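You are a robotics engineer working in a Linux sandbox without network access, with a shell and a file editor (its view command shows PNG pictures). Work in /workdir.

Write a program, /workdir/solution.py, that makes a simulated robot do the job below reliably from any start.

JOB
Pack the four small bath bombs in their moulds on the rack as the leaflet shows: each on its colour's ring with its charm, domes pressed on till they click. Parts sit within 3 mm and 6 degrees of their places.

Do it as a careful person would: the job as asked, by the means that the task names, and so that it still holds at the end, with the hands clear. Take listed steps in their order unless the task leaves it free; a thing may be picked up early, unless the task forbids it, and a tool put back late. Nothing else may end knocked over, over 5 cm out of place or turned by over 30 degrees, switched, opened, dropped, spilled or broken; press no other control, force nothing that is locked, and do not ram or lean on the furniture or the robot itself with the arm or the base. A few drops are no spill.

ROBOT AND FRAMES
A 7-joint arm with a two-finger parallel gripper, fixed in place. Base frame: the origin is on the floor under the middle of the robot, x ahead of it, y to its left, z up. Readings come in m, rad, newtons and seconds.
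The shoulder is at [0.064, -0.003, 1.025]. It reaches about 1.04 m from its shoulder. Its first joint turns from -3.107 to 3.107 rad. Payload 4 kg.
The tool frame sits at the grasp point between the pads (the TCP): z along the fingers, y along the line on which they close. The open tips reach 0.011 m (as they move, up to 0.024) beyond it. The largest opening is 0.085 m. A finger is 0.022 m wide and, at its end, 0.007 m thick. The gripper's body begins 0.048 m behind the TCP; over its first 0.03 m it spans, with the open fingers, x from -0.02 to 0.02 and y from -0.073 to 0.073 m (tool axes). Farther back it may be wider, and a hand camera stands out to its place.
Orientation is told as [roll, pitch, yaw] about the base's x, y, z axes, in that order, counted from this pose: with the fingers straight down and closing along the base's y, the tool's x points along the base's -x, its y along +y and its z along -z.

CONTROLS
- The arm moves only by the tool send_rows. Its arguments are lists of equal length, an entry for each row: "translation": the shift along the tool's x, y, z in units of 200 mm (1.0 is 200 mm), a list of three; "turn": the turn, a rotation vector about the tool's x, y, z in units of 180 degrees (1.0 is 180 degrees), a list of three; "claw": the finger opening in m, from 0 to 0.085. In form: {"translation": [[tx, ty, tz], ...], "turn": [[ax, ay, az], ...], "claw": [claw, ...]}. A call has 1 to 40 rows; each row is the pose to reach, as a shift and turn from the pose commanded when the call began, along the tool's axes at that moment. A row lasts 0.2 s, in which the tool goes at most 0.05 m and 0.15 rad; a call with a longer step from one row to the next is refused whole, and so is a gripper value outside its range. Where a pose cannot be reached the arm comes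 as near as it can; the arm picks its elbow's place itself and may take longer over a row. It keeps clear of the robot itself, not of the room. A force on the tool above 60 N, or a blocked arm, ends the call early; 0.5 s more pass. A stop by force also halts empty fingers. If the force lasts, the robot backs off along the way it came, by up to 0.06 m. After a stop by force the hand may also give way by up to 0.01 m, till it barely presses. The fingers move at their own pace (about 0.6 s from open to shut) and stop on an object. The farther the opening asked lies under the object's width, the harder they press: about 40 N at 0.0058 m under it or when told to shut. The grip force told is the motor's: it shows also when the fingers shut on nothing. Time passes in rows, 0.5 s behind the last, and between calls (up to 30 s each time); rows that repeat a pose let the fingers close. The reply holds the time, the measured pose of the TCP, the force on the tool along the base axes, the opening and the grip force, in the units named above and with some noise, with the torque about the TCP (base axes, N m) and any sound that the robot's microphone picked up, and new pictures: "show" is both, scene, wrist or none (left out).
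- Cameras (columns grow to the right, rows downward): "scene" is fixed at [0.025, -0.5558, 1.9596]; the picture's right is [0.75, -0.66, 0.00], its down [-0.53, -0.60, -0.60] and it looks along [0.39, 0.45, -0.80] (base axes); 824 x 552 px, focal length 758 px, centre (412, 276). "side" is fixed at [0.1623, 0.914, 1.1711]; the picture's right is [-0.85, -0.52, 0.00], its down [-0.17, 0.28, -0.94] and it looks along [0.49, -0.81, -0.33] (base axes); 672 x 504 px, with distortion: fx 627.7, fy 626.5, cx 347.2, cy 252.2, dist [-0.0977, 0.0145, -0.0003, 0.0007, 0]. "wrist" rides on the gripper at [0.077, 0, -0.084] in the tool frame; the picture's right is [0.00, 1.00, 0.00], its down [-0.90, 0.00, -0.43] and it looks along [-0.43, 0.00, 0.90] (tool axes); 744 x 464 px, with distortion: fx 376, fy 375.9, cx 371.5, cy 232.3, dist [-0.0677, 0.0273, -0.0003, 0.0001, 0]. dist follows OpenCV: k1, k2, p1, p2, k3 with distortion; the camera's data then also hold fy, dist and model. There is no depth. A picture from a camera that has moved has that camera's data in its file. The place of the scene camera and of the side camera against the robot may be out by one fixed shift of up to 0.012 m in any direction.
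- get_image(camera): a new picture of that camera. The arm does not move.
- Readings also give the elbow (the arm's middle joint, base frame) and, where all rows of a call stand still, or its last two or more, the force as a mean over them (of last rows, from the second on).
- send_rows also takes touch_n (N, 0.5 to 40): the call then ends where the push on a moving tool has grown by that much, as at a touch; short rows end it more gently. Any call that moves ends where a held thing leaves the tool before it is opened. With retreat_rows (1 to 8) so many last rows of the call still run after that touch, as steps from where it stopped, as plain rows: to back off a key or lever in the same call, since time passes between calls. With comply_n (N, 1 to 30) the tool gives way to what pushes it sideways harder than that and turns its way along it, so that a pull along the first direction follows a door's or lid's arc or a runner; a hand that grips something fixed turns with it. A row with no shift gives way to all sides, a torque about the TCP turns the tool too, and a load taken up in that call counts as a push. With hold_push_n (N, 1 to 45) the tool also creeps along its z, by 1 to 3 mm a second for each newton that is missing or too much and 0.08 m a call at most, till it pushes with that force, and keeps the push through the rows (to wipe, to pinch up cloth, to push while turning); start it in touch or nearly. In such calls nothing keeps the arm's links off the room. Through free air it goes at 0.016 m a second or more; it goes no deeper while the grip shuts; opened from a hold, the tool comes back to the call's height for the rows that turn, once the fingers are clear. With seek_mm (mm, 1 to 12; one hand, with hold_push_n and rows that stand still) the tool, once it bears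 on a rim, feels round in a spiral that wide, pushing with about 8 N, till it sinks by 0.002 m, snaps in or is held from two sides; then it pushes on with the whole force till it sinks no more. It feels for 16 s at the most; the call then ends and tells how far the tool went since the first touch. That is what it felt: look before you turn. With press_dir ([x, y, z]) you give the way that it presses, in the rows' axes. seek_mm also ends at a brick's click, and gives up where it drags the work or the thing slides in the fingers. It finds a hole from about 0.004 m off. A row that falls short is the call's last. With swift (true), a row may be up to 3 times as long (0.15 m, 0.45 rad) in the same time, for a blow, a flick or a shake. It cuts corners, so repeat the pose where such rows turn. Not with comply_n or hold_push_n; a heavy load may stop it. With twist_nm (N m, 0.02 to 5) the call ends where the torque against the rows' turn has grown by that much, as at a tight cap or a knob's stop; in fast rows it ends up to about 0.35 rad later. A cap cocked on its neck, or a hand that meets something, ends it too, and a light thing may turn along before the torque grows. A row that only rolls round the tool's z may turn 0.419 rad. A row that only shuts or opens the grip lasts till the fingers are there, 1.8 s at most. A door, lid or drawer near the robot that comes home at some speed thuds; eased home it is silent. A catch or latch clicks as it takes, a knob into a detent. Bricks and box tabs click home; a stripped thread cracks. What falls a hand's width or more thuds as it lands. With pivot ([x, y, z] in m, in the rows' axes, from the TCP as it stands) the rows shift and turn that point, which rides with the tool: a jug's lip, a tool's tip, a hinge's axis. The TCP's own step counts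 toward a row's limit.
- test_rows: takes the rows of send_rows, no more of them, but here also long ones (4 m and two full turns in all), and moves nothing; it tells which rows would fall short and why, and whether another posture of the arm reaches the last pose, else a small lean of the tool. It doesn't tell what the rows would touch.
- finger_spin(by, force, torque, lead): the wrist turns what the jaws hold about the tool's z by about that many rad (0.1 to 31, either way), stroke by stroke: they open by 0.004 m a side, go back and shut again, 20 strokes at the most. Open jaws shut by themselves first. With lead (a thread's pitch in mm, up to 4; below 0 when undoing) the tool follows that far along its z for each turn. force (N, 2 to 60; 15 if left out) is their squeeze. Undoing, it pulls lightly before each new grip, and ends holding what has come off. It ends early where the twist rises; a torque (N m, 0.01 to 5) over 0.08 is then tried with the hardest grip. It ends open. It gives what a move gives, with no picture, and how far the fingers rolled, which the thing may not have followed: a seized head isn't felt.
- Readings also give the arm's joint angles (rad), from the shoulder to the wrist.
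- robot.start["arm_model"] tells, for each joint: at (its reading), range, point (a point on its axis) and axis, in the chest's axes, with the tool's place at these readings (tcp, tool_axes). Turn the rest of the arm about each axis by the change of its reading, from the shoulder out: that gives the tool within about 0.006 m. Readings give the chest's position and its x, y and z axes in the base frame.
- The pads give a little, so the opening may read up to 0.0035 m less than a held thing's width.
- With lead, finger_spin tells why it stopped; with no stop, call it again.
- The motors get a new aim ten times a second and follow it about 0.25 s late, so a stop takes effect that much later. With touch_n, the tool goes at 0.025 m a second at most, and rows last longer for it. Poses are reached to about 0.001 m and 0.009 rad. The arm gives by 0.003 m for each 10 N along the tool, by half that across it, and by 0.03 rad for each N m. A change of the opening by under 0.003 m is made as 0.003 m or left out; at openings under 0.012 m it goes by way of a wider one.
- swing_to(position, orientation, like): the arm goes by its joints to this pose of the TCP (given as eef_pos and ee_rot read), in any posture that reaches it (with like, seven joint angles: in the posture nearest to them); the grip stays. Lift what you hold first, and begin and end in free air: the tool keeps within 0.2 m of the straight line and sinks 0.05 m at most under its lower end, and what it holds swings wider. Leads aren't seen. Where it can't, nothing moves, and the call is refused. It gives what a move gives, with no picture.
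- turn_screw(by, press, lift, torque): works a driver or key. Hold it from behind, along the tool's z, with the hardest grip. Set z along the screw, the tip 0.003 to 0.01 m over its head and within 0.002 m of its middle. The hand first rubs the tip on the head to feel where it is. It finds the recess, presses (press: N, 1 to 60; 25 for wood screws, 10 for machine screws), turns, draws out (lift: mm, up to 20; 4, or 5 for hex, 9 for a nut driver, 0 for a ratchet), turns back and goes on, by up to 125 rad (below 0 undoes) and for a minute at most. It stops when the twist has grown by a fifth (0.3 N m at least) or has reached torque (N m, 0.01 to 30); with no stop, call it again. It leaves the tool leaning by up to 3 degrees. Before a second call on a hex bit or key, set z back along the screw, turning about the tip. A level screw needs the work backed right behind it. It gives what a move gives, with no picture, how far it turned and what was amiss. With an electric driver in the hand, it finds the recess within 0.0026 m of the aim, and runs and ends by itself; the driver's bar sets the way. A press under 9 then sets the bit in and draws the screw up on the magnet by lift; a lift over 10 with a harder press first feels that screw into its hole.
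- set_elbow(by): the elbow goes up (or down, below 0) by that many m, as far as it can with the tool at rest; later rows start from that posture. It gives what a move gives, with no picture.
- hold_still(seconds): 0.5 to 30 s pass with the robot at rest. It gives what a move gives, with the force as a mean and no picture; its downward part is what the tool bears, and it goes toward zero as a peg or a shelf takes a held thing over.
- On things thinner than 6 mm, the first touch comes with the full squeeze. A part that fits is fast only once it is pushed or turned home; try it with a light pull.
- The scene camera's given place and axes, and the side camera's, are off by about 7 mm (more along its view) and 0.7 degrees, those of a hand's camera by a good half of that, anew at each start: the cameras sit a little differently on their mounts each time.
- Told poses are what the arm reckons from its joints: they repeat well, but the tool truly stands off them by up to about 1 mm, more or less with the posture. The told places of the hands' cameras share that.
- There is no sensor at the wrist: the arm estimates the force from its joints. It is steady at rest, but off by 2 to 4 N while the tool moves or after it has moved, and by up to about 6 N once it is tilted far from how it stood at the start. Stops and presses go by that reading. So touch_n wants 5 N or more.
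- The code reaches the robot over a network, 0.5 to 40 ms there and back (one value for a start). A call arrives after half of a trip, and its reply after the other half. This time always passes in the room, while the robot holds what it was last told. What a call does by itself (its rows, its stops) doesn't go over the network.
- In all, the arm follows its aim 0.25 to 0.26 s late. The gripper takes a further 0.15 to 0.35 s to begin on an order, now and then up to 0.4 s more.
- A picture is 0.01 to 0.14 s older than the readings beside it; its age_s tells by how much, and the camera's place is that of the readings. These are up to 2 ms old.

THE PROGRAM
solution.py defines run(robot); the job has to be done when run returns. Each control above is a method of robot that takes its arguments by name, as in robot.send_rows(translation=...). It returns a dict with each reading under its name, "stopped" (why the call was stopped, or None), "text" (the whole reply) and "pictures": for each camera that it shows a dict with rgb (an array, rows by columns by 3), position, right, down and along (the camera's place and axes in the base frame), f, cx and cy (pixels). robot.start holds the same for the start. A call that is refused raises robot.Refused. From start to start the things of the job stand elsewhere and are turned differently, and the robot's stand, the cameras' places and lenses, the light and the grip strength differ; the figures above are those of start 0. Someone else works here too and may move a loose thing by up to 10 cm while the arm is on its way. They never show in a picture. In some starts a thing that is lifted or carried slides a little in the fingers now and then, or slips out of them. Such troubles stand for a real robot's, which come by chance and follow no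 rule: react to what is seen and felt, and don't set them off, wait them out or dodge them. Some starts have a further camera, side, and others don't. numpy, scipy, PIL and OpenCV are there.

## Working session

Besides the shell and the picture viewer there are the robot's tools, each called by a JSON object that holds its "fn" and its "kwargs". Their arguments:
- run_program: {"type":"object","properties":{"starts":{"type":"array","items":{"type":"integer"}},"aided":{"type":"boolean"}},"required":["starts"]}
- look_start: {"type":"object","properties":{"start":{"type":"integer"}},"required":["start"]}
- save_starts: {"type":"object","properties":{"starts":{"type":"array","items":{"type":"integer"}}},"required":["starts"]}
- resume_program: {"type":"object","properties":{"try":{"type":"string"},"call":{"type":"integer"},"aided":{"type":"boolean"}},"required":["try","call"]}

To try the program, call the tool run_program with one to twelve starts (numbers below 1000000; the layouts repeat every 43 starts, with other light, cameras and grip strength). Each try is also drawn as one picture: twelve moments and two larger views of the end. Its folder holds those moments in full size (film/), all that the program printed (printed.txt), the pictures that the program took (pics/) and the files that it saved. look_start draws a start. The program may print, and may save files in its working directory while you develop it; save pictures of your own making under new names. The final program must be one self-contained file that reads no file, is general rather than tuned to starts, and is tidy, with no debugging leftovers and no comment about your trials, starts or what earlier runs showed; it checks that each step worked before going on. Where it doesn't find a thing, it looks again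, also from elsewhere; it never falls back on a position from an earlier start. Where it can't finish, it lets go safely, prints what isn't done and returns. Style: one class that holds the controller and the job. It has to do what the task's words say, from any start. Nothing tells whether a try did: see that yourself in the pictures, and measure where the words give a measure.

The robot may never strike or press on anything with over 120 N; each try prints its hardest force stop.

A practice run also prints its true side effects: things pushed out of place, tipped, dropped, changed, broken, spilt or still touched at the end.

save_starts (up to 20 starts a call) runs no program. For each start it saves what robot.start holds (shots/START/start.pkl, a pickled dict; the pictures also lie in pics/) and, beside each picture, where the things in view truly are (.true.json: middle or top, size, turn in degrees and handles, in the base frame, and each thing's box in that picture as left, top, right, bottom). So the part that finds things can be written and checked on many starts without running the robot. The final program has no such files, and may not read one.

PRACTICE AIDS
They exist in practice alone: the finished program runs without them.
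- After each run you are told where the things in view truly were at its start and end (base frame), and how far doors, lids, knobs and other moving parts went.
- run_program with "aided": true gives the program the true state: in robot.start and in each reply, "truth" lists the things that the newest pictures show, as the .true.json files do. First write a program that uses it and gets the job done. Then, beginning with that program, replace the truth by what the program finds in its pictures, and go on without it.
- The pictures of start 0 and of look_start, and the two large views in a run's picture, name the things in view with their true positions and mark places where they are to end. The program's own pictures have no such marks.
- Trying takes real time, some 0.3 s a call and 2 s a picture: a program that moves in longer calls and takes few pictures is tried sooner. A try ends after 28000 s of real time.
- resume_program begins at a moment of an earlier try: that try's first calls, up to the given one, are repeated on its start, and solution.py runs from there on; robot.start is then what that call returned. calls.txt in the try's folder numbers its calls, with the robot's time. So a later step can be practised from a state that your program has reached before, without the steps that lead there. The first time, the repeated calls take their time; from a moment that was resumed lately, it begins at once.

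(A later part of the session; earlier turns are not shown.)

View /workdir/tmp/ends041.png

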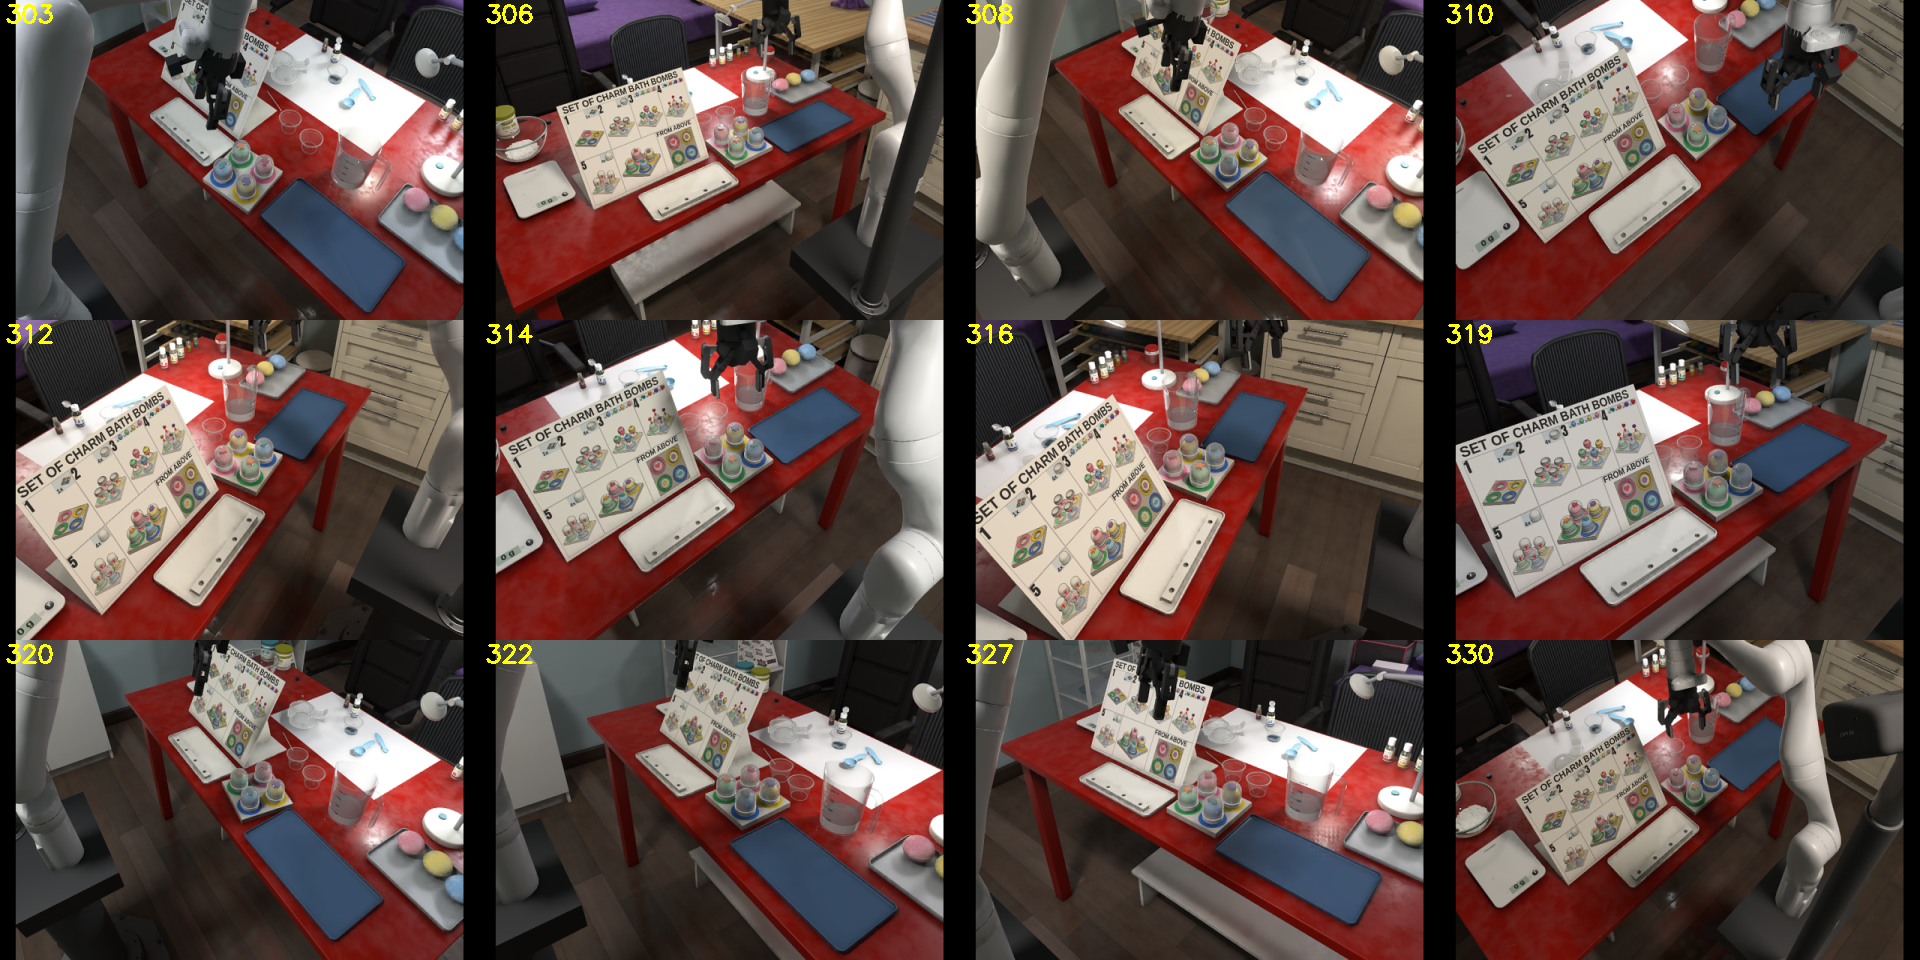

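View /workdir/tmp/ends041z.png

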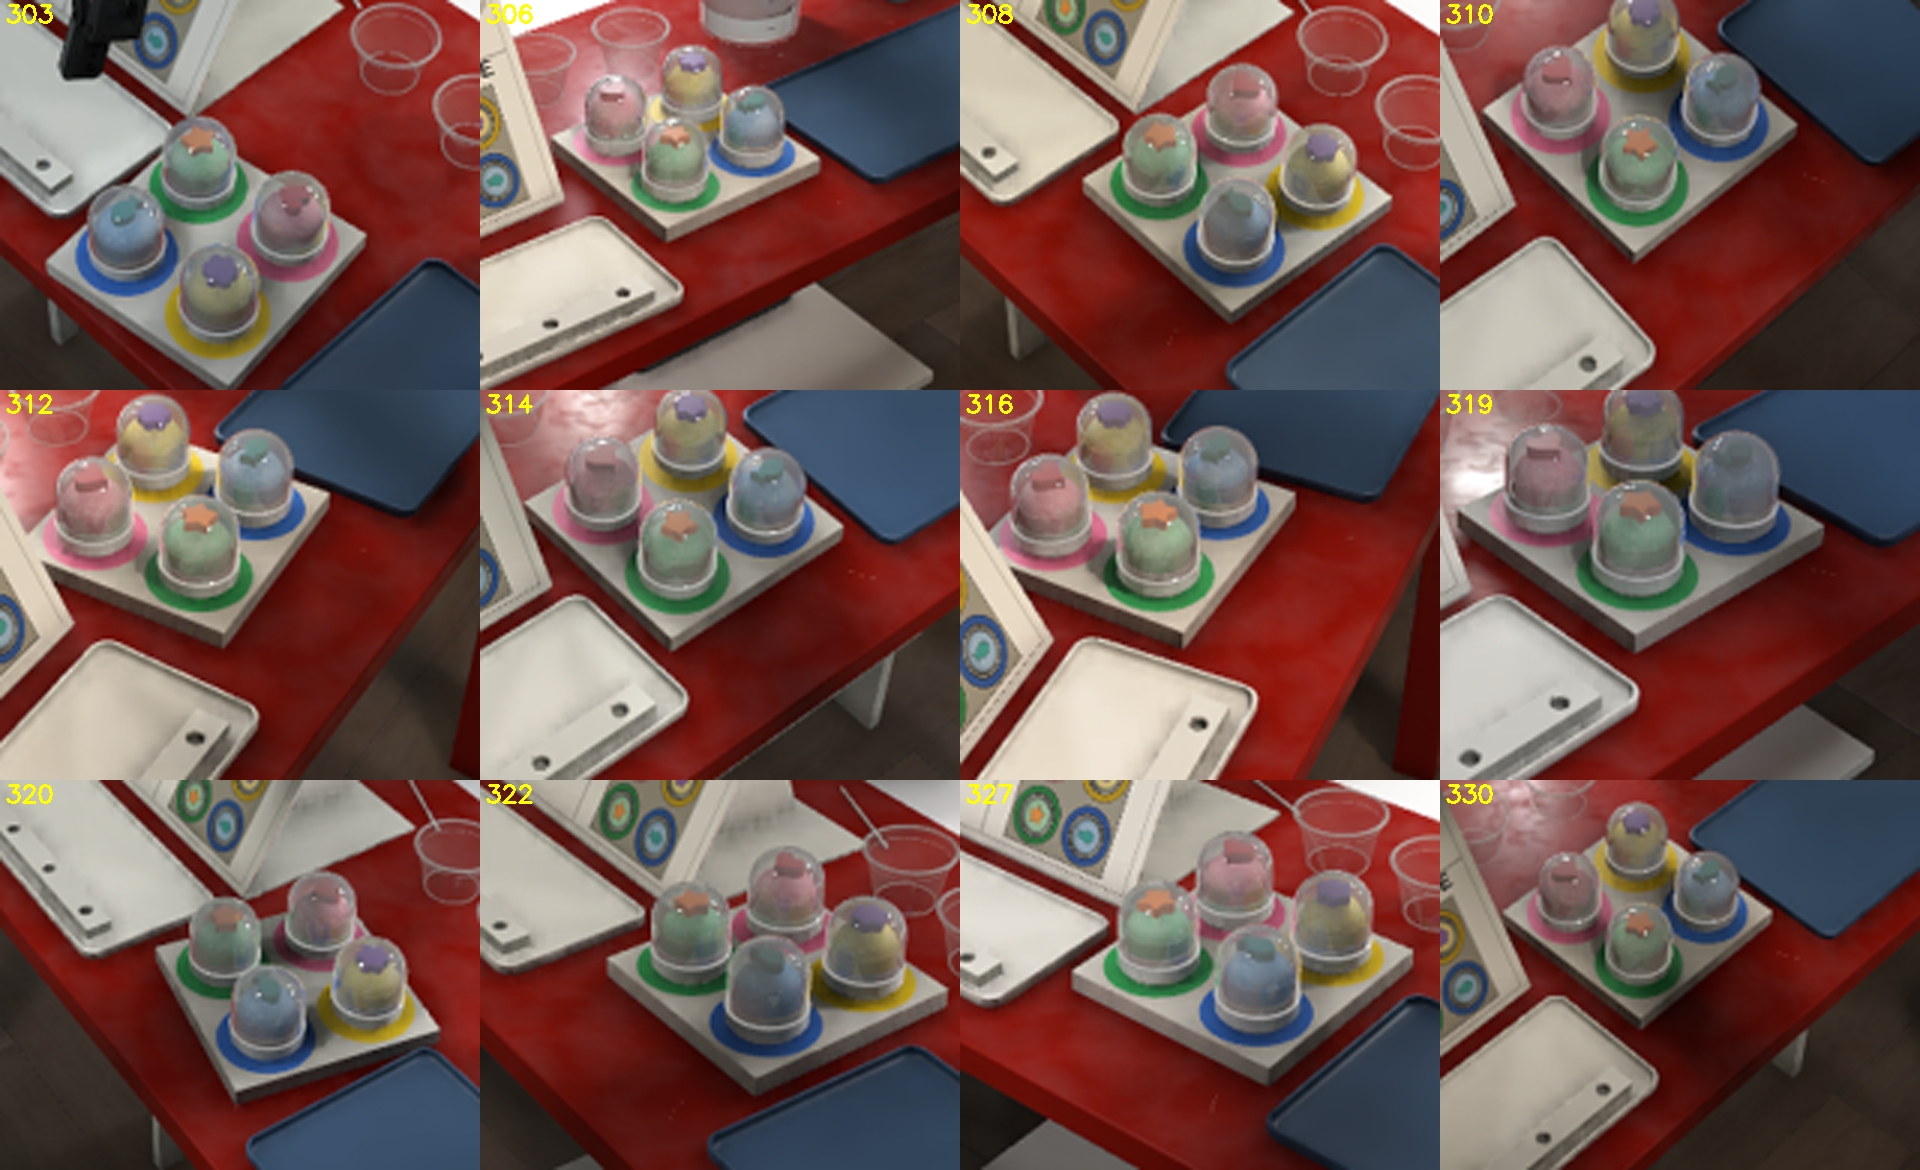

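{"fn": "run_program", "kwargs": {"starts": [430,431,433,434,436,438,440,442,444,446,450,453], "aided": false}}

```text
start 430: the program ran to its end; ended at 823 s after 388 calls; force stops 0; side effects: none; picture: runs/042_start430/film.png
truly, at the start (base frame, m): mould rack middle [0.644, 0.053, 0.749], turned -86.0 degrees; mould cup middle [0.581, -0.108, 0.758], turned -89.0 degrees; small pink bath ball middle [0.611, 0.273, 0.767], turned -90.0 degrees; red heart charm middle [0.527, 0.342, 0.755], turned 134.0 degrees; mould cup middle [0.582, -0.195, 0.758], turned -89.0 degrees; small yellow bath ball middle [0.611, 0.421, 0.767], turned -90.0 degrees; purple flower charm middle [0.545, 0.276, 0.756], turned -90.0 degrees; mould cup middle [0.583, -0.282, 0.758], turned -89.0 degrees; small green bath ball middle [0.611, 0.199, 0.767], turned -90.0 degrees; orange star charm middle [0.526, 0.414, 0.758], turned -84.0 degrees; mould cup middle [0.584, -0.369, 0.758], turned -89.0 degrees; small blue bath ball middle [0.611, 0.347, 0.767], turned -90.0 degrees; teal fish charm middle [0.545, 0.208, 0.756], turned -90.0 degrees; mould dome middle [0.667, -0.107, 0.769], turned -89.0 degrees; mould dome middle [0.668, -0.194, 0.769], turned -89.0 degrees; mould dome middle [0.669, -0.281, 0.769], turned -89.0 degrees
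truly, at the end (base frame, m): mould rack middle [0.644, 0.053, 0.749], turned -86.0 degrees; mould cup middle [0.69, 0.013, 0.765], turned -145.0 degrees; small pink bath ball middle [0.685, 0.098, 0.782], turned -71.0 degrees; red heart charm middle [0.685, 0.099, 0.806], turned -86.0 degrees; mould cup middle [0.685, 0.099, 0.765], turned -176.0 degrees; small yellow bath ball middle [0.69, 0.013, 0.782], turned -146.0 degrees; purple flower charm middle [0.69, 0.013, 0.806], turned -87.0 degrees; mould cup middle [0.604, 0.008, 0.765], turned -176.0 degrees; small green bath ball middle [0.598, 0.093, 0.782], turned 109.0 degrees; orange star charm middle [0.6, 0.094, 0.806], turned -86.0 degrees; mould cup middle [0.598, 0.093, 0.765], turned -176.0 degrees; small blue bath ball middle [0.605, 0.007, 0.782], turned -131.0 degrees; teal fish charm middle [0.604, 0.007, 0.806], turned -89.0 degrees; mould dome middle [0.69, 0.013, 0.797], turned 95.0 degrees; mould dome middle [0.685, 0.099, 0.797], turned -85.0 degrees; mould dome middle [0.604, 0.008, 0.797], turned 95.0 degrees
All four bath bombs are packed.

start 431: the program ran to its end; ended at 808 s after 377 calls; force stops 0; side effects: none; picture: runs/042_start431/film.png
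truly, at the start (base frame, m): mould rack middle [0.655, 0.1, 0.749], turned -90.0 degrees; mould cup middle [0.569, -0.06, 0.758], turned -90.0 degrees; small pink bath ball middle [0.611, 0.323, 0.767], turned -90.0 degrees; red heart charm middle [0.545, 0.394, 0.756], turned -90.0 degrees; mould cup middle [0.569, -0.147, 0.758], turned -90.0 degrees; small yellow bath ball middle [0.611, 0.471, 0.767], turned -90.0 degrees; purple flower charm middle [0.545, 0.326, 0.756], turned -90.0 degrees; mould cup middle [0.569, -0.234, 0.758], turned -90.0 degrees; small green bath ball middle [0.611, 0.249, 0.767], turned -90.0 degrees; orange star charm middle [0.532, 0.525, 0.748], turned -69.0 degrees; mould cup middle [0.569, -0.321, 0.758], turned -90.0 degrees; small blue bath ball middle [0.611, 0.397, 0.767], turned -90.0 degrees; teal fish charm middle [0.545, 0.258, 0.756], turned -90.0 degrees; mould dome middle [0.655, -0.06, 0.769], turned -90.0 degrees; mould dome middle [0.655, -0.147, 0.769], turned -90.0 degrees; mould dome middle [0.655, -0.234, 0.769], turned -90.0 degrees
truly, at the end (base frame, m): mould rack middle [0.655, 0.1, 0.749], turned -90.0 degrees; mould cup middle [0.699, 0.143, 0.765], turned 165.0 degrees; small pink bath ball middle [0.699, 0.143, 0.782], turned -135.0 degrees; red heart charm middle [0.698, 0.143, 0.806], turned -91.0 degrees; mould cup middle [0.699, 0.057, 0.765], turned -179.0 degrees; small yellow bath ball middle [0.698, 0.058, 0.782], turned -164.0 degrees; purple flower charm middle [0.698, 0.057, 0.806], turned 89.0 degrees; mould cup middle [0.613, 0.143, 0.765], turned 180.0 degrees; small green bath ball middle [0.613, 0.144, 0.782], turned 31.0 degrees; orange star charm middle [0.613, 0.142, 0.806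], turned -164.0 degrees; mould cup middle [0.613, 0.057, 0.765], turned -180.0 degrees; small blue bath ball middle [0.612, 0.058, 0.782], turned 30.0 degrees; teal fish charm middle [0.612, 0.057, 0.806], turned -93.0 degrees; mould dome middle [0.699, 0.143, 0.797], turned 59.0 degrees; mould dome middle [0.699, 0.057, 0.797], turned -61.0 degrees; mould dome middle [0.613, 0.143, 0.797], turned 45.0 degrees
All four bath bombs are packed.

start 433: the program ran to its end; ended at 815 s after 376 calls; force stops 0; side effects: none; picture: runs/042_start433/film.png
truly, at the start (base frame, m): mould rack middle [0.591, 0.102, 0.749], turned -90.0 degrees; mould cup middle [0.529, -0.06, 0.758], turned -90.0 degrees; small pink bath ball middle [0.543, 0.346, 0.767], turned -91.0 degrees; red heart charm middle [0.479, 0.419, 0.756], turned -91.0 degrees; mould cup middle [0.529, -0.147, 0.758], turned -90.0 degrees; small yellow bath ball middle [0.547, 0.494, 0.767], turned -91.0 degrees; purple flower charm middle [0.477, 0.351, 0.756], turned -91.0 degrees; mould cup middle [0.53, -0.234, 0.758], turned -90.0 degrees; small green bath ball middle [0.541, 0.272, 0.767], turned -91.0 degrees; orange star charm middle [0.482, 0.487, 0.756], turned -91.0 degrees; mould cup middle [0.513, -0.318, 0.758], turned -23.0 degrees; small blue bath ball middle [0.545, 0.42, 0.767], turned -91.0 degrees; teal fish charm middle [0.475, 0.283, 0.756], turned -91.0 degrees; mould dome middle [0.615, -0.059, 0.769], turned -90.0 degrees; mould dome middle [0.615, -0.146, 0.769], turned -90.0 degrees; mould dome middle [0.616, -0.233, 0.769], turned -90.0 degrees
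truly, at the end (base frame, m): mould rack middle [0.591, 0.102, 0.749], turned -90.0 degrees; mould cup middle [0.634, 0.059, 0.765], turned 166.0 degrees; small pink bath ball middle [0.634, 0.144, 0.782], turned 164.0 degrees; red heart charm middle [0.633, 0.144, 0.806], turned -90.0 degrees; mould cup middle [0.634, 0.145, 0.765], turned -180.0 degrees; small yellow bath ball middle [0.634, 0.059, 0.782], turned -151.0 degrees; purple flower charm middle [0.634, 0.059, 0.806], turned -31.0 degrees; mould cup middle [0.549, 0.058, 0.765], turned -180.0 degrees; small green bath ball middle [0.548, 0.144, 0.782], turned 28.0 degrees; orange star charm middle [0.55, 0.145, 0.806], turned -89.0 degrees; mould cup middle [0.548, 0.145, 0.765], turned -113.0 degrees; small blue bath ball middle [0.548, 0.059, 0.782], turned 104.0 degrees; teal fish charm middle [0.549, 0.059, 0.806], turned -87.0 degrees; mould dome middle [0.634, 0.059, 0.797], turned 166.0 degrees; mould dome middle [0.634, 0.145, 0.797], turned 31.0 degrees; mould dome middle [0.549, 0.058, 0.797], turned -44.0 degrees
All four bath bombs are packed.

start 434: the program ran to its end; ended at 995 s after 428 calls; force stops 0; side effects: none; picture: runs/042_start434/film.png
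truly, at the start (base frame, m): mould rack middle [0.542, -0.052, 0.749], turned -88.0 degrees; mould cup middle [0.469, -0.21, 0.758], turned -90.0 degrees; small pink bath ball middle [0.511, 0.173, 0.767], turned -90.0 degrees; red heart charm middle [0.445, 0.244, 0.756], turned -90.0 degrees; mould cup middle [0.469, -0.297, 0.758], turned -90.0 degrees; small yellow bath ball middle [0.511, 0.321, 0.767], turned -90.0 degrees; purple flower charm middle [0.445, 0.176, 0.756], turned -90.0 degrees; mould cup middle [0.469, -0.384, 0.758], turned -90.0 degrees; small green bath ball middle [0.511, 0.099, 0.767], turned -90.0 degrees; orange star charm middle [0.427, 0.308, 0.755], turned -15.0 degrees; mould cup middle [0.454, -0.47, 0.758], turned 145.0 degrees; small blue bath ball middle [0.511, 0.247, 0.767], turned -90.0 degrees; teal fish charm middle [0.445, 0.108, 0.756], turned -90.0 degrees; mould dome middle [0.555, -0.21, 0.769], turned -90.0 degrees; mould dome middle [0.555, -0.297, 0.769], turned -90.0 degrees; mould dome middle [0.555, -0.384, 0.769], turned -90.0 degrees
truly, at the end (base frame, m): mould rack middle [0.467, -0.053, 0.749], turned -87.0 degrees; mould cup middle [0.512, -0.094, 0.765], turned -177.0 degrees; small pink bath ball middle [0.508, -0.009, 0.782], turned -57.0 degrees; red heart charm middle [0.508, -0.008, 0.806], turned -88.0 degrees; mould cup middle [0.508, -0.008, 0.765], turned 93.0 degrees; small yellow bath ball middle [0.512, -0.093, 0.782], turned -57.0 degrees; purple flower charm middle [0.512, -0.094, 0.806], turned 93.0 degrees; mould cup middle [0.426, -0.098, 0.765], turned 108.0 degrees; small green bath ball middle [0.422, -0.012, 0.782], turned 163.0 degrees; orange star charm middle [0.423,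 -0.013, 0.806], turned -159.0 degrees; mould cup middle [0.422, -0.012, 0.765], turned 43.0 degrees; small blue bath ball middle [0.426, -0.098, 0.782], turned 152.0 degrees; teal fish charm middle [0.427, -0.097, 0.806], turned -87.0 degrees; mould dome middle [0.512, -0.094, 0.797], turned 93.0 degrees; mould dome middle [0.508, -0.008, 0.797], turned 33.0 degrees; mould dome middle [0.426, -0.098, 0.797], turned 63.0 degrees
All four bath bombs are packed.

start 436: the program ran to its end; ended at 850 s after 393 calls; force stops 0; side effects: none; picture: runs/042_start436/film.png
truly, at the start (base frame, m): mould rack middle [0.555, 0.05, 0.749], turned -90.0 degrees; mould cup middle [0.454, -0.107, 0.758], turned -90.0 degrees; small pink bath ball middle [0.509, 0.277, 0.767], turned -89.0 degrees; red heart charm middle [0.441, 0.347, 0.756], turned -89.0 degrees; mould cup middle [0.455, -0.194, 0.758], turned -90.0 degrees; small yellow bath ball middle [0.506, 0.425, 0.767], turned -89.0 degrees; purple flower charm middle [0.443, 0.279, 0.756], turned -89.0 degrees; mould cup middle [0.456, -0.281, 0.758], turned -90.0 degrees; small green bath ball middle [0.51, 0.203, 0.767], turned -89.0 degrees; orange star charm middle [0.441, 0.415, 0.756], turned -89.0 degrees; mould cup middle [0.456, -0.368, 0.758], turned -90.0 degrees; small blue bath ball middle [0.507, 0.351, 0.767], turned -89.0 degrees; teal fish charm middle [0.444, 0.211, 0.756], turned -89.0 degrees; mould dome middle [0.54, -0.106, 0.769], turned -90.0 degrees; mould dome middle [0.555, -0.193, 0.769], turned -148.0 degrees; mould dome middle [0.542, -0.28, 0.769], turned -90.0 degrees
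truly, at the end (base frame, m): mould rack middle [0.555, 0.05, 0.749], turned -90.0 degrees; mould cup middle [0.599, 0.092, 0.765], turned -15.0 degrees; small pink bath ball middle [0.599, 0.093, 0.782], turned 106.0 degrees; red heart charm middle [0.598, 0.093, 0.806], turned -89.0 degrees; mould cup middle [0.599, 0.007, 0.765], turned -14.0 degrees; small yellow bath ball middle [0.599, 0.007, 0.782], turned 136.0 degrees; purple flower charm middle [0.599, 0.007, 0.806], turned -30.0 degrees; mould cup middle [0.513, 0.093, 0.765], turned 91.0 degrees; small green bath ball middle [0.513, 0.093, 0.782], turned 106.0 degrees; orange star charm middle [0.515, 0.093, 0.806], turned -90.0 degrees; mould cup middle [0.512, 0.007, 0.765], turned 75.0 degrees; small blue bath ball middle [0.513, 0.007, 0.782], turned 106.0 degrees; teal fish charm middle [0.513, 0.007, 0.806], turned -90.0 degrees; mould dome middle [0.599, 0.007, 0.797], turned -105.0 degrees; mould dome middle [0.599, 0.092, 0.797], turned 2.0 degrees; mould dome middle [0.512, 0.007, 0.797], turned -60.0 degrees
All four bath bombs are packed.

start 438: the program ran to its end; ended at 795 s after 378 calls; force stops 0; side effects: none; picture: runs/042_start438/film.png
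truly, at the start (base frame, m): mould rack middle [0.704, -0.055, 0.749], turned -91.0 degrees; mould cup middle [0.608, -0.209, 0.758], turned -89.0 degrees; small pink bath ball middle [0.661, 0.173, 0.767], turned -90.0 degrees; red heart charm middle [0.595, 0.244, 0.756], turned -90.0 degrees; mould cup middle [0.609, -0.296, 0.758], turned -89.0 degrees; small yellow bath ball middle [0.661, 0.321, 0.767], turned -90.0 degrees; purple flower charm middle [0.595, 0.176, 0.756], turned -90.0 degrees; mould cup middle [0.61, -0.383, 0.758], turned -89.0 degrees; small green bath ball middle [0.661, 0.099, 0.767], turned -90.0 degrees; orange star charm middle [0.598, 0.349, 0.754], turned -177.0 degrees; mould cup middle [0.623, -0.483, 0.758], turned 8.0 degrees; small blue bath ball middle [0.661, 0.247, 0.767], turned -90.0 degrees; teal fish charm middle [0.577, 0.285, 0.755], turned 169.0 degrees; mould dome middle [0.694, -0.208, 0.769], turned -89.0 degrees; mould dome middle [0.695, -0.295, 0.769], turned -89.0 degrees; mould dome middle [0.696, -0.382, 0.769], turned -89.0 degrees
truly, at the end (base frame, m): mould rack middle [0.704, -0.055, 0.749], turned -91.0 degrees; mould cup middle [0.748, -0.012, 0.765], turned -174.0 degrees; small pink bath ball middle [0.748, -0.012, 0.782], turned 29.0 degrees; red heart charm middle [0.748, -0.012, 0.806], turned -91.0 degrees; mould cup middle [0.747, -0.098, 0.765], turned -180.0 degrees; small yellow bath ball middle [0.747, -0.099, 0.782], turned -89.0 degrees; purple flower charm middle [0.748, -0.099, 0.806], turned 29.0 degrees; mould cup middle [0.662, -0.011, 0.765], turned 179.0 degrees; small green bath ball middle [0.662, -0.01, 0.782], turned 104.0 degrees; orange star charm middle [0.663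, -0.01, 0.806], turned -92.0 degrees; mould cup middle [0.66, -0.098, 0.765], turned -83.0 degrees; small blue bath ball middle [0.66, -0.097, 0.782], turned 179.0 degrees; teal fish charm middle [0.661, -0.097, 0.806], turned -90.0 degrees; mould dome middle [0.748, -0.012, 0.797], turned -151.0 degrees; mould dome middle [0.747, -0.098, 0.797], turned -31.0 degrees; mould dome middle [0.662, -0.011, 0.797], turned 164.0 degrees
All four bath bombs are packed.

start 440: the program ran to its end; ended at 808 s after 387 calls; force stops 0; side effects: none; picture: runs/042_start440/film.png
truly, at the start (base frame, m): mould rack middle [0.663, 0.1, 0.749], turned -93.0 degrees; mould cup middle [0.569, -0.06, 0.758], turned -90.0 degrees; small pink bath ball middle [0.611, 0.323, 0.767], turned -90.0 degrees; red heart charm middle [0.545, 0.394, 0.756], turned -90.0 degrees; mould cup middle [0.569, -0.147, 0.758], turned -90.0 degrees; small yellow bath ball middle [0.611, 0.471, 0.767], turned -90.0 degrees; purple flower charm middle [0.521, 0.231, 0.759], turned -174.0 degrees; mould cup middle [0.581, -0.235, 0.758], turned 92.0 degrees; small green bath ball middle [0.611, 0.249, 0.767], turned -90.0 degrees; orange star charm middle [0.543, 0.493, 0.753], turned 83.0 degrees; mould cup middle [0.569, -0.321, 0.758], turned -90.0 degrees; small blue bath ball middle [0.611, 0.397, 0.767], turned -90.0 degrees; teal fish charm middle [0.521, 0.283, 0.759], turned 179.0 degrees; mould dome middle [0.655, -0.06, 0.769], turned -90.0 degrees; mould dome middle [0.655, -0.147, 0.769], turned -90.0 degrees; mould dome middle [0.655, -0.234, 0.769], turned -90.0 degrees
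truly, at the end (base frame, m): mould rack middle [0.663, 0.1, 0.749], turned -93.0 degrees; mould cup middle [0.709, 0.141, 0.765], turned -137.0 degrees; small pink bath ball middle [0.708, 0.141, 0.782], turned 28.0 degrees; red heart charm middle [0.708, 0.141, 0.806], turned -94.0 degrees; mould cup middle [0.705, 0.056, 0.765], turned 163.0 degrees; small yellow bath ball middle [0.704, 0.055, 0.782], turned -32.0 degrees; purple flower charm middle [0.704, 0.055, 0.806], turned 87.0 degrees; mould cup middle [0.624, 0.145, 0.765], turned -1.0 degrees; small green bath ball middle [0.623, 0.144, 0.782], turned 134.0 degrees; orange star charm middle [0.623, 0.144, 0.806], turned -94.0 degrees; mould cup middle [0.619, 0.06, 0.765], turned -178.0 degrees; small blue bath ball middle [0.619, 0.06, 0.782], turned -109.0 degrees; teal fish charm middle [0.619, 0.06, 0.806], turned -94.0 degrees; mould dome middle [0.709, 0.141, 0.797], turned 102.0 degrees; mould dome middle [0.704, 0.056, 0.797], turned -54.0 degrees; mould dome middle [0.624, 0.145, 0.797], turned 116.0 degrees
All four bath bombs are packed.

start 442: the program ran to its end; ended at 887 s after 404 calls; force stops 0; side effects: none; picture: runs/042_start442/film.png
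truly, at the start (base frame, m): mould rack middle [0.605, -0.05, 0.749], turned -90.0 degrees; mould cup middle [0.526, -0.209, 0.758], turned -87.0 degrees; small pink bath ball middle [0.557, 0.191, 0.767], turned -89.0 degrees; red heart charm middle [0.489, 0.261, 0.756], turned -89.0 degrees; mould cup middle [0.53, -0.296, 0.758], turned -87.0 degrees; small yellow bath ball middle [0.554, 0.339, 0.767], turned -89.0 degrees; purple flower charm middle [0.491, 0.193, 0.756], turned -89.0 degrees; mould cup middle [0.535, -0.383, 0.758], turned -87.0 degrees; small green bath ball middle [0.558, 0.117, 0.767], turned -89.0 degrees; orange star charm middle [0.486, 0.361, 0.753], turned 114.0 degrees; mould cup middle [0.535, -0.488, 0.758], turned 110.0 degrees; small blue bath ball middle [0.555, 0.265, 0.767], turned -89.0 degrees; teal fish charm middle [0.492, 0.125, 0.756], turned -89.0 degrees; mould dome middle [0.612, -0.204, 0.769], turned -87.0 degrees; mould dome middle [0.616, -0.291, 0.769], turned -87.0 degrees; mould dome middle [0.621, -0.378, 0.769], turned -87.0 degrees
truly, at the end (base frame, m): mould rack middle [0.605, -0.05, 0.749], turned -90.0 degrees; mould cup middle [0.649, -0.007, 0.765], turned 154.0 degrees; small pink bath ball middle [0.648, -0.007, 0.782], turned 136.0 degrees; red heart charm middle [0.648, -0.007, 0.806], turned -90.0 degrees; mould cup middle [0.648, -0.094, 0.765], turned -177.0 degrees; small yellow bath ball middle [0.649, -0.093, 0.782], turned 106.0 degrees; purple flower charm middle [0.649, -0.093, 0.806], turned -30.0 degrees; mould cup middle [0.562, -0.008, 0.765], turned -176.0 degrees; small green bath ball middle [0.561, -0.008, 0.782], turned 107.0 degrees; orange star charm middle [0.56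, -0.009, 0.806], turned 129.0 degrees; mould cup middle [0.563, -0.093, 0.765], turned 20.0 degrees; small blue bath ball middle [0.563, -0.093, 0.782], turned 31.0 degrees; teal fish charm middle [0.563, -0.093, 0.806], turned -91.0 degrees; mould dome middle [0.649, -0.007, 0.797], turned -57.0 degrees; mould dome middle [0.563, -0.093, 0.797], turned 14.0 degrees; mould dome middle [0.648, -0.094, 0.797], turned 79.0 degrees
All four bath bombs are packed.

start 444: the program ran to its end; ended at 841 s after 397 calls; force stops 0; side effects: none; picture: runs/042_start444/film.png
truly, at the start (base frame, m): mould rack middle [0.621, -0.053, 0.749], turned -93.0 degrees; mould cup middle [0.519, -0.21, 0.758], turned -90.0 degrees; small pink bath ball middle [0.541, 0.181, 0.767], turned -90.0 degrees; red heart charm middle [0.474, 0.252, 0.756], turned -90.0 degrees; mould cup middle [0.519, -0.297, 0.758], turned -90.0 degrees; small yellow bath ball middle [0.541, 0.329, 0.767], turned -90.0 degrees; purple flower charm middle [0.475, 0.184, 0.756], turned -90.0 degrees; mould cup middle [0.519, -0.384, 0.758], turned -90.0 degrees; small green bath ball middle [0.54, 0.107, 0.767], turned -90.0 degrees; orange star charm middle [0.476, 0.32, 0.756], turned -90.0 degrees; mould cup middle [0.519, -0.471, 0.758], turned -90.0 degrees; small blue bath ball middle [0.541, 0.255, 0.767], turned -90.0 degrees; teal fish charm middle [0.474, 0.116, 0.756], turned -90.0 degrees; mould dome middle [0.605, -0.21, 0.769], turned -90.0 degrees; mould dome middle [0.605, -0.297, 0.769], turned -90.0 degrees; mould dome middle [0.605, -0.384, 0.769], turned -90.0 degrees
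truly, at the end (base frame, m): mould rack middle [0.621, -0.053, 0.749], turned -93.0 degrees; mould cup middle [0.667, -0.012, 0.765], turned 147.0 degrees; small pink bath ball middle [0.666, -0.012, 0.782], turned 101.0 degrees; red heart charm middle [0.666, -0.012, 0.806], turned -94.0 degrees; mould cup middle [0.662, -0.098, 0.765], turned 177.0 degrees; small yellow bath ball middle [0.662, -0.098, 0.782], turned -123.0 degrees; purple flower charm middle [0.662, -0.097, 0.806], turned 87.0 degrees; mould cup middle [0.581, -0.008, 0.765], turned 178.0 degrees; small green bath ball middle [0.58, -0.008, 0.782], turned 103.0 degrees; orange star charm middle [0.579, -0.007, 0.806], turned 52.0 degrees; mould cup middle [0.576, -0.094, 0.765], turned 177.0 degrees; small blue bath ball middle [0.576, -0.094, 0.782], turned 143.0 degrees; teal fish charm middle [0.576, -0.094, 0.806], turned -93.0 degrees; mould dome middle [0.667, -0.012, 0.797], turned 161.0 degrees; mould dome middle [0.662, -0.098, 0.797], turned -122.0 degrees; mould dome middle [0.581, -0.008, 0.797], turned -122.0 degrees
All four bath bombs are packed.

start 446: the program ran to its end; ended at 830 s after 397 calls; force stops 0; side effects: none; picture: runs/042_start446/film.png
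truly, at the start (base frame, m): mould rack middle [0.663, -0.046, 0.749], turned -93.0 degrees; mould cup middle [0.549, -0.204, 0.758], turned -91.0 degrees; small pink bath ball middle [0.611, 0.173, 0.767], turned -90.0 degrees; red heart charm middle [0.524, 0.27, 0.759], turned -113.0 degrees; mould cup middle [0.548, -0.291, 0.758], turned -91.0 degrees; small yellow bath ball middle [0.611, 0.321, 0.767], turned -90.0 degrees; purple flower charm middle [0.539, 0.358, 0.759], turned -120.0 degrees; mould cup middle [0.546, -0.378, 0.758], turned -91.0 degrees; small green bath ball middle [0.611, 0.099, 0.767], turned -90.0 degrees; orange star charm middle [0.546, 0.312, 0.756], turned -90.0 degrees; mould cup middle [0.545, -0.465, 0.758], turned -91.0 degrees; small blue bath ball middle [0.611, 0.247, 0.767], turned -90.0 degrees; teal fish charm middle [0.545, 0.108, 0.756], turned -90.0 degrees; mould dome middle [0.635, -0.206, 0.769], turned -91.0 degrees; mould dome middle [0.634, -0.293, 0.769], turned -91.0 degrees; mould dome middle [0.632, -0.38, 0.769], turned -91.0 degrees
truly, at the end (base frame, m): mould rack middle [0.663, -0.046, 0.749], turned -93.0 degrees; mould cup middle [0.708, -0.005, 0.765], turned -137.0 degrees; small pink bath ball middle [0.708, -0.006, 0.782], turned -33.0 degrees; red heart charm middle [0.708, -0.005, 0.806], turned -94.0 degrees; mould cup middle [0.704, -0.09, 0.765], turned 176.0 degrees; small yellow bath ball middle [0.704, -0.091, 0.782], turned -32.0 degrees; purple flower charm middle [0.704, -0.092, 0.806], turned -155.0 degrees; mould cup middle [0.622, -0.001, 0.765], turned 176.0 degrees; small green bath ball middle [0.623, -0.002, 0.782], turned 28.0 degrees; orange star charm middle [0.623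, -0.003, 0.806], turned 123.0 degrees; mould cup middle [0.618, -0.087, 0.765], turned 176.0 degrees; small blue bath ball middle [0.618, -0.087, 0.782], turned -123.0 degrees; teal fish charm middle [0.618, -0.087, 0.806], turned -92.0 degrees; mould dome middle [0.708, -0.005, 0.797], turned -32.0 degrees; mould dome middle [0.704, -0.09, 0.797], turned -33.0 degrees; mould dome middle [0.622, -0.001, 0.797], turned -78.0 degrees
All four bath bombs are packed.

start 450: the program ran to its end; ended at 844 s after 399 calls; force stops 0; side effects: none; picture: runs/042_start450/film.png
truly, at the start (base frame, m): mould rack middle [0.662, -0.002, 0.749], turned -91.0 degrees; mould cup middle [0.569, -0.16, 0.758], turned -90.0 degrees; small pink bath ball middle [0.611, 0.228, 0.767], turned -88.0 degrees; red heart charm middle [0.525, 0.264, 0.755], turned -61.0 degrees; mould cup middle [0.569, -0.247, 0.758], turned -90.0 degrees; small yellow bath ball middle [0.606, 0.376, 0.767], turned -88.0 degrees; purple flower charm middle [0.527, 0.217, 0.755], turned 151.0 degrees; mould cup middle [0.569, -0.334, 0.758], turned -90.0 degrees; small green bath ball middle [0.613, 0.154, 0.767], turned -88.0 degrees; orange star charm middle [0.541, 0.365, 0.756], turned -88.0 degrees; mould cup middle [0.569, -0.421, 0.758], turned -90.0 degrees; small blue bath ball middle [0.608, 0.302, 0.767], turned -88.0 degrees; teal fish charm middle [0.547, 0.161, 0.756], turned -88.0 degrees; mould dome middle [0.655, -0.16, 0.769], turned -90.0 degrees; mould dome middle [0.655, -0.247, 0.769], turned -90.0 degrees; mould dome middle [0.655, -0.334, 0.769], turned -90.0 degrees
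truly, at the end (base frame, m): mould rack middle [0.662, -0.002, 0.749], turned -91.0 degrees; mould cup middle [0.706, 0.041, 0.765], turned 180.0 degrees; small pink bath ball middle [0.706, 0.041, 0.782], turned 31.0 degrees; red heart charm middle [0.706, 0.041, 0.806], turned -89.0 degrees; mould cup middle [0.705, -0.045, 0.765], turned 179.0 degrees; small yellow bath ball middle [0.705, -0.045, 0.782], turned 31.0 degrees; purple flower charm middle [0.705, -0.045, 0.806], turned 150.0 degrees; mould cup middle [0.62, 0.042, 0.765], turned -180.0 degrees; small green bath ball middle [0.619, 0.042, 0.782], turned 32.0 degrees; orange star charm middle [0.618, 0.041, 0.806], turned 127.0 degrees; mould cup middle [0.619, -0.045, 0.765], turned -180.0 degrees; small blue bath ball middle [0.618, -0.044, 0.782], turned 107.0 degrees; teal fish charm middle [0.618, -0.044, 0.806], turned -90.0 degrees; mould dome middle [0.706, 0.041, 0.797], turned 74.0 degrees; mould dome middle [0.705, -0.045, 0.797], turned 149.0 degrees; mould dome middle [0.62, 0.042, 0.797], turned 75.0 degrees
All four bath bombs are packed.

start 453: the program ran to its end; ended at 875 s after 386 calls; force stops 0; side effects: none; picture: runs/042_start453/film.png
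truly, at the start (base frame, m): mould rack middle [0.536, -0.047, 0.749], turned -89.0 degrees; mould cup middle [0.469, -0.21, 0.758], turned -90.0 degrees; small pink bath ball middle [0.506, 0.171, 0.767], turned -89.0 degrees; red heart charm middle [0.438, 0.241, 0.756], turned -89.0 degrees; mould cup middle [0.469, -0.297, 0.758], turned -90.0 degrees; small yellow bath ball middle [0.503, 0.319, 0.767], turned -89.0 degrees; purple flower charm middle [0.44, 0.173, 0.756], turned -89.0 degrees; mould cup middle [0.467, -0.408, 0.758], turned 7.0 degrees; small green bath ball middle [0.507, 0.097, 0.767], turned -89.0 degrees; orange star charm middle [0.427, 0.345, 0.753], turned 170.0 degrees; mould cup middle [0.447, -0.493, 0.758], turned -155.0 degrees; small blue bath ball middle [0.504, 0.245, 0.767], turned -89.0 degrees; teal fish charm middle [0.424, 0.079, 0.754], turned -21.0 degrees; mould dome middle [0.555, -0.21, 0.769], turned -90.0 degrees; mould dome middle [0.555, -0.297, 0.769], turned -90.0 degrees; mould dome middle [0.555, -0.384, 0.769], turned -90.0 degrees
truly, at the end (base frame, m): mould rack middle [0.536, -0.047, 0.749], turned -89.0 degrees; mould cup middle [0.58, -0.089, 0.765], turned 166.0 degrees; small pink bath ball middle [0.579, -0.003, 0.782], turned 106.0 degrees; red heart charm middle [0.58, -0.003, 0.806], turned -90.0 degrees; mould cup middle [0.58, -0.004, 0.765], turned -180.0 degrees; small yellow bath ball middle [0.58, -0.089, 0.782], turned 107.0 degrees; purple flower charm middle [0.581, -0.089, 0.806], turned 90.0 degrees; mould cup middle [0.494, -0.091, 0.765], turned -38.0 degrees; small green bath ball middle [0.493, -0.005, 0.782], turned 33.0 degrees; orange star charm middle [0.493, -0.006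, 0.806], turned 128.0 degrees; mould cup middle [0.493, -0.005, 0.765], turned -138.0 degrees; small blue bath ball middle [0.494, -0.09, 0.782], turned 106.0 degrees; teal fish charm middle [0.494, -0.09, 0.806], turned -88.0 degrees; mould dome middle [0.58, -0.089, 0.797], turned 136.0 degrees; mould dome middle [0.58, -0.004, 0.797], turned 61.0 degrees; mould dome middle [0.494, -0.091, 0.797], turned 46.0 degrees
All four bath bombs are packed.
```

```bash
cd /workdir && cat > tmp/ends042.txt <<'E'
430 644 53 -86|690 13 685 99 604 8 598 93|685 98 690 13 598 93 605 7|685 99 -86 690 13 -87 600 94 -86 604 7 -89|690 13 797 685 99 797 604 8 797
431 655 100 -90|699 143 699 57 613 143 613 57|699 143 698 58 613 144 612 58|698 143 -91 698 57 89 613 142 -164 612 57 -93|699 143 797 699 57 797 613 143 797
433 591 102 -90|634 59 634 145 549 58 548 145|634 144 634 59 548 144 548 59|633 144 -90 634 59 -31 550 145 -89 549 59 -87|634 59 797 634 145 797 549 58 797
434 467 -53 -87|512 -94 508 -8 426 -98 422 -12|508 -9 512 -93 422 -12 426 -98|508 -8 -88 512 -94 93 423 -13 -159 427 -97 -87|512 -94 797 508 -8 797 426 -98 797
436 555 50 -90|599 92 599 7 513 93 512 7|599 93 599 7 513 93 513 7|598 93 -89 599 7 -30 515 93 -90 513 7 -90|599 7 797 599 92 797 512 7 797
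438 704 -55 -91|748 -12 747 -98 662 -11 660 -98|748 -12 747 -99 662 -10 660 -97|748 -12 -91 748 -99 29 663 -10 -92 661 -97 -90|748 -12 797 747 -98 797 662 -11 797
440 663 100 -93|709 141 705 56 624 145 619 60|708 141 704 55 623 144 619 60|708 141 -94 704 55 87 623 144 -94 619 60 -94|709 141 797 704 56 797 624 145 797
442 605 -50 -90|649 -7 648 -94 562 -8 563 -93|648 -7 649 -93 561 -8 563 -93|648 -7 -90 649 -93 -30 560 -9 129 563 -93 -91|649 -7 797 563 -93 797 648 -94 797
444 621 -53 -93|667 -12 662 -98 581 -8 576 -94|666 -12 662 -98 580 -8 576 -94|666 -12 -94 662 -97 87 579 -7 52 576 -94 -93|667 -12 797 662 -98 797 581 -8 797
446 663 -46 -93|708 -5 704 -90 622 -1 618 -87|708 -6 704 -91 623 -2 618 -87|708 -5 -94 704 -92 -155 623 -3 123 618 -87 -92|708 -5 797 704 -90 797 622 -1 797
450 662 -2 -91|706 41 705 -45 620 42 619 -45|706 41 705 -45 619 42 618 -44|706 41 -89 705 -45 150 618 41 127 618 -44 -90|706 41 797 705 -45 797 620 42 797
453 536 -47 -89|580 -89 580 -4 494 -91 493 -5|579 -3 580 -89 493 -5 494 -90|580 -3 -90 581 -89 90 493 -6 128 494 -90 -88|580 -89 797 580 -4 797 494 -91 797
E
python -m tmp.judge < tmp/ends042.txt; cmp solution.py runs/042_start453/solution.py && cmp solution.py runs/041_start303/solution.py && echo same file; python - <<'E'
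import glob, cv2, numpy as np
tiles=[]
for d in sorted(glob.glob('runs/042_start*')):
    im=cv2.imread(sorted(glob.glob(d+'/film/*.png'))[-1])
    hsv=cv2.cvtColor(im,cv2.COLOR_BGR2HSV)
    m=((hsv[...,0]>55)&(hsv[...,0]<85)&(hsv[...,1]>70)&(hsv[...,2]>50)).astype(np.uint8)
    n,l,s,c=cv2.connectedComponentsWithStats(cv2.dilate(m,np.ones((3,3))))
    x,y=c[1+s[1:,4].argmax()].astype(int)
    p=cv2.copyMakeBorder(im,100,100,100,100,0)
    t=cv2.resize(p[y+100-75:y+100+55,x+100-65:x+100+95],(400,325),interpolation=cv2.INTER_CUBIC)
    cv2.putText(t,d[-3:],(5,22),0,0.8,(0,255,255),2); tiles.append(t)
cv2.imwrite('tmp/ends042z.png',np.vstack([np.hstack(tiles[i:i+4]) for i in range(0,12,4)]))
E
```

```text
430 OK  cup 1.1 ball 1.4 dome 1.1 charms [1.1 0.1 1.2 0.1] (star box middle 2.2) turn [ 0. -1.  0. -3.]
431 OK  cup 1.0 ball 1.4 dome 1.0 charms [0.  0.  0.7 0. ] (star box middle 1.4) turn [-1. -1. -2. -3.]
433 OK  cup 1.4 ball 1.0 dome 1.4 charms [1.4 0.  0.8 1. ] (star box middle 2.0) turn [ 0. -1.  1.  3.]
434 OK  cup 0.4 ball 1.2 dome 0.4 charms [0.4 0.4 0.9 1.4] (star box middle 1.4) turn [-1.  0.  0.  0.]
436 OK  cup 1.4 ball 1.0 dome 1.4 charms [0.  1.  1.8 1. ] (star box middle 3.0) turn [1. 0. 0. 0.]
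438 OK  cup 1.1 ball 1.3 dome 1.1 charms [0.8 1.8 1.3 0.8] (star box middle 1.8) turn [ 0.  0. -1.  1.]
440 OK  cup 1.8 ball 1.4 dome 1.7 charms [0.4 0.4 1.2 1.4] (star box middle 1.4) turn [-1.  0. -1. -1.]
442 OK  cup 1.0 ball 1.4 dome 1.0 charms [0.  1.  1.6 1. ] (star box middle 2.8) turn [ 0.  0.  3. -1.]
444 OK  cup 0.9 ball 0.4 dome 0.9 charms [0.4 1.2 0.4 0.4] (star box middle 1.5) turn [-1.  0.  1.  0.]
446 OK  cup 1.2 ball 1.4 dome 1.2 charms [0.4 0.9 2.3 0.4] (star box middle 2.3) turn [-1. -2.  0.  1.]
450 OK  cup 1.1 ball 1.1 dome 1.1 charms [0.8 1.1 0.8 0.4] (star box middle 1.9) turn [2. 1. 2. 1.]
453 OK  cup 1.9 ball 0.8 dome 1.9 charms [1.8 1.3 1.8 0.8] (star box middle 1.4) turn [-1. -1.  1.  1.]
same file
```

View /workdir/tmp/ends042z.png

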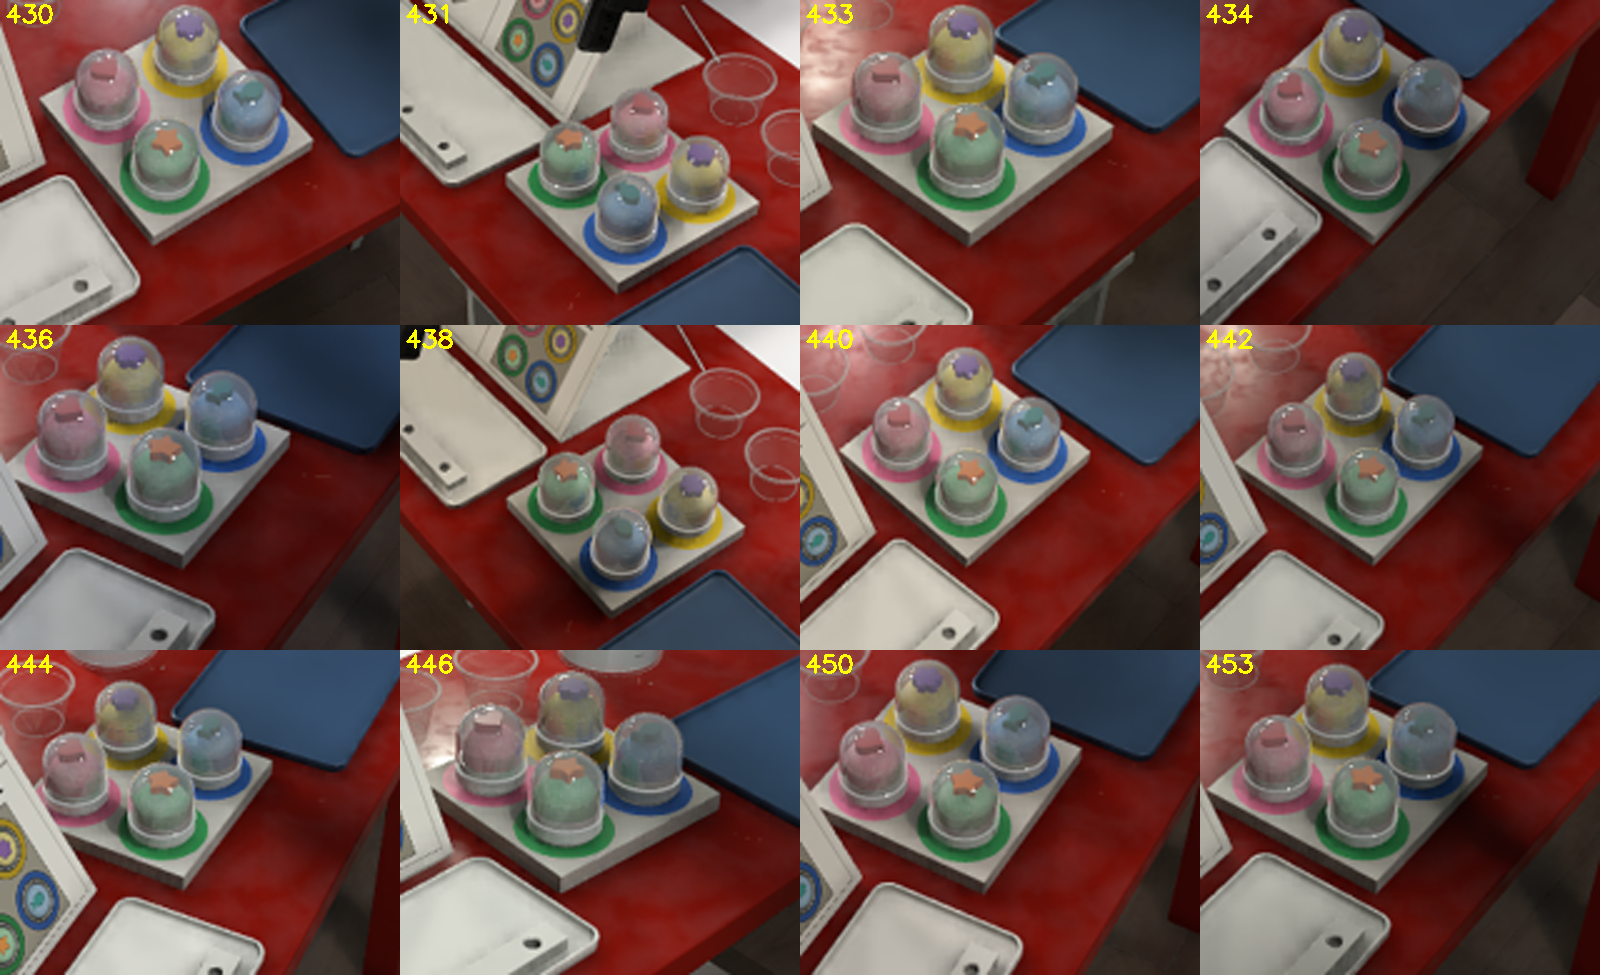

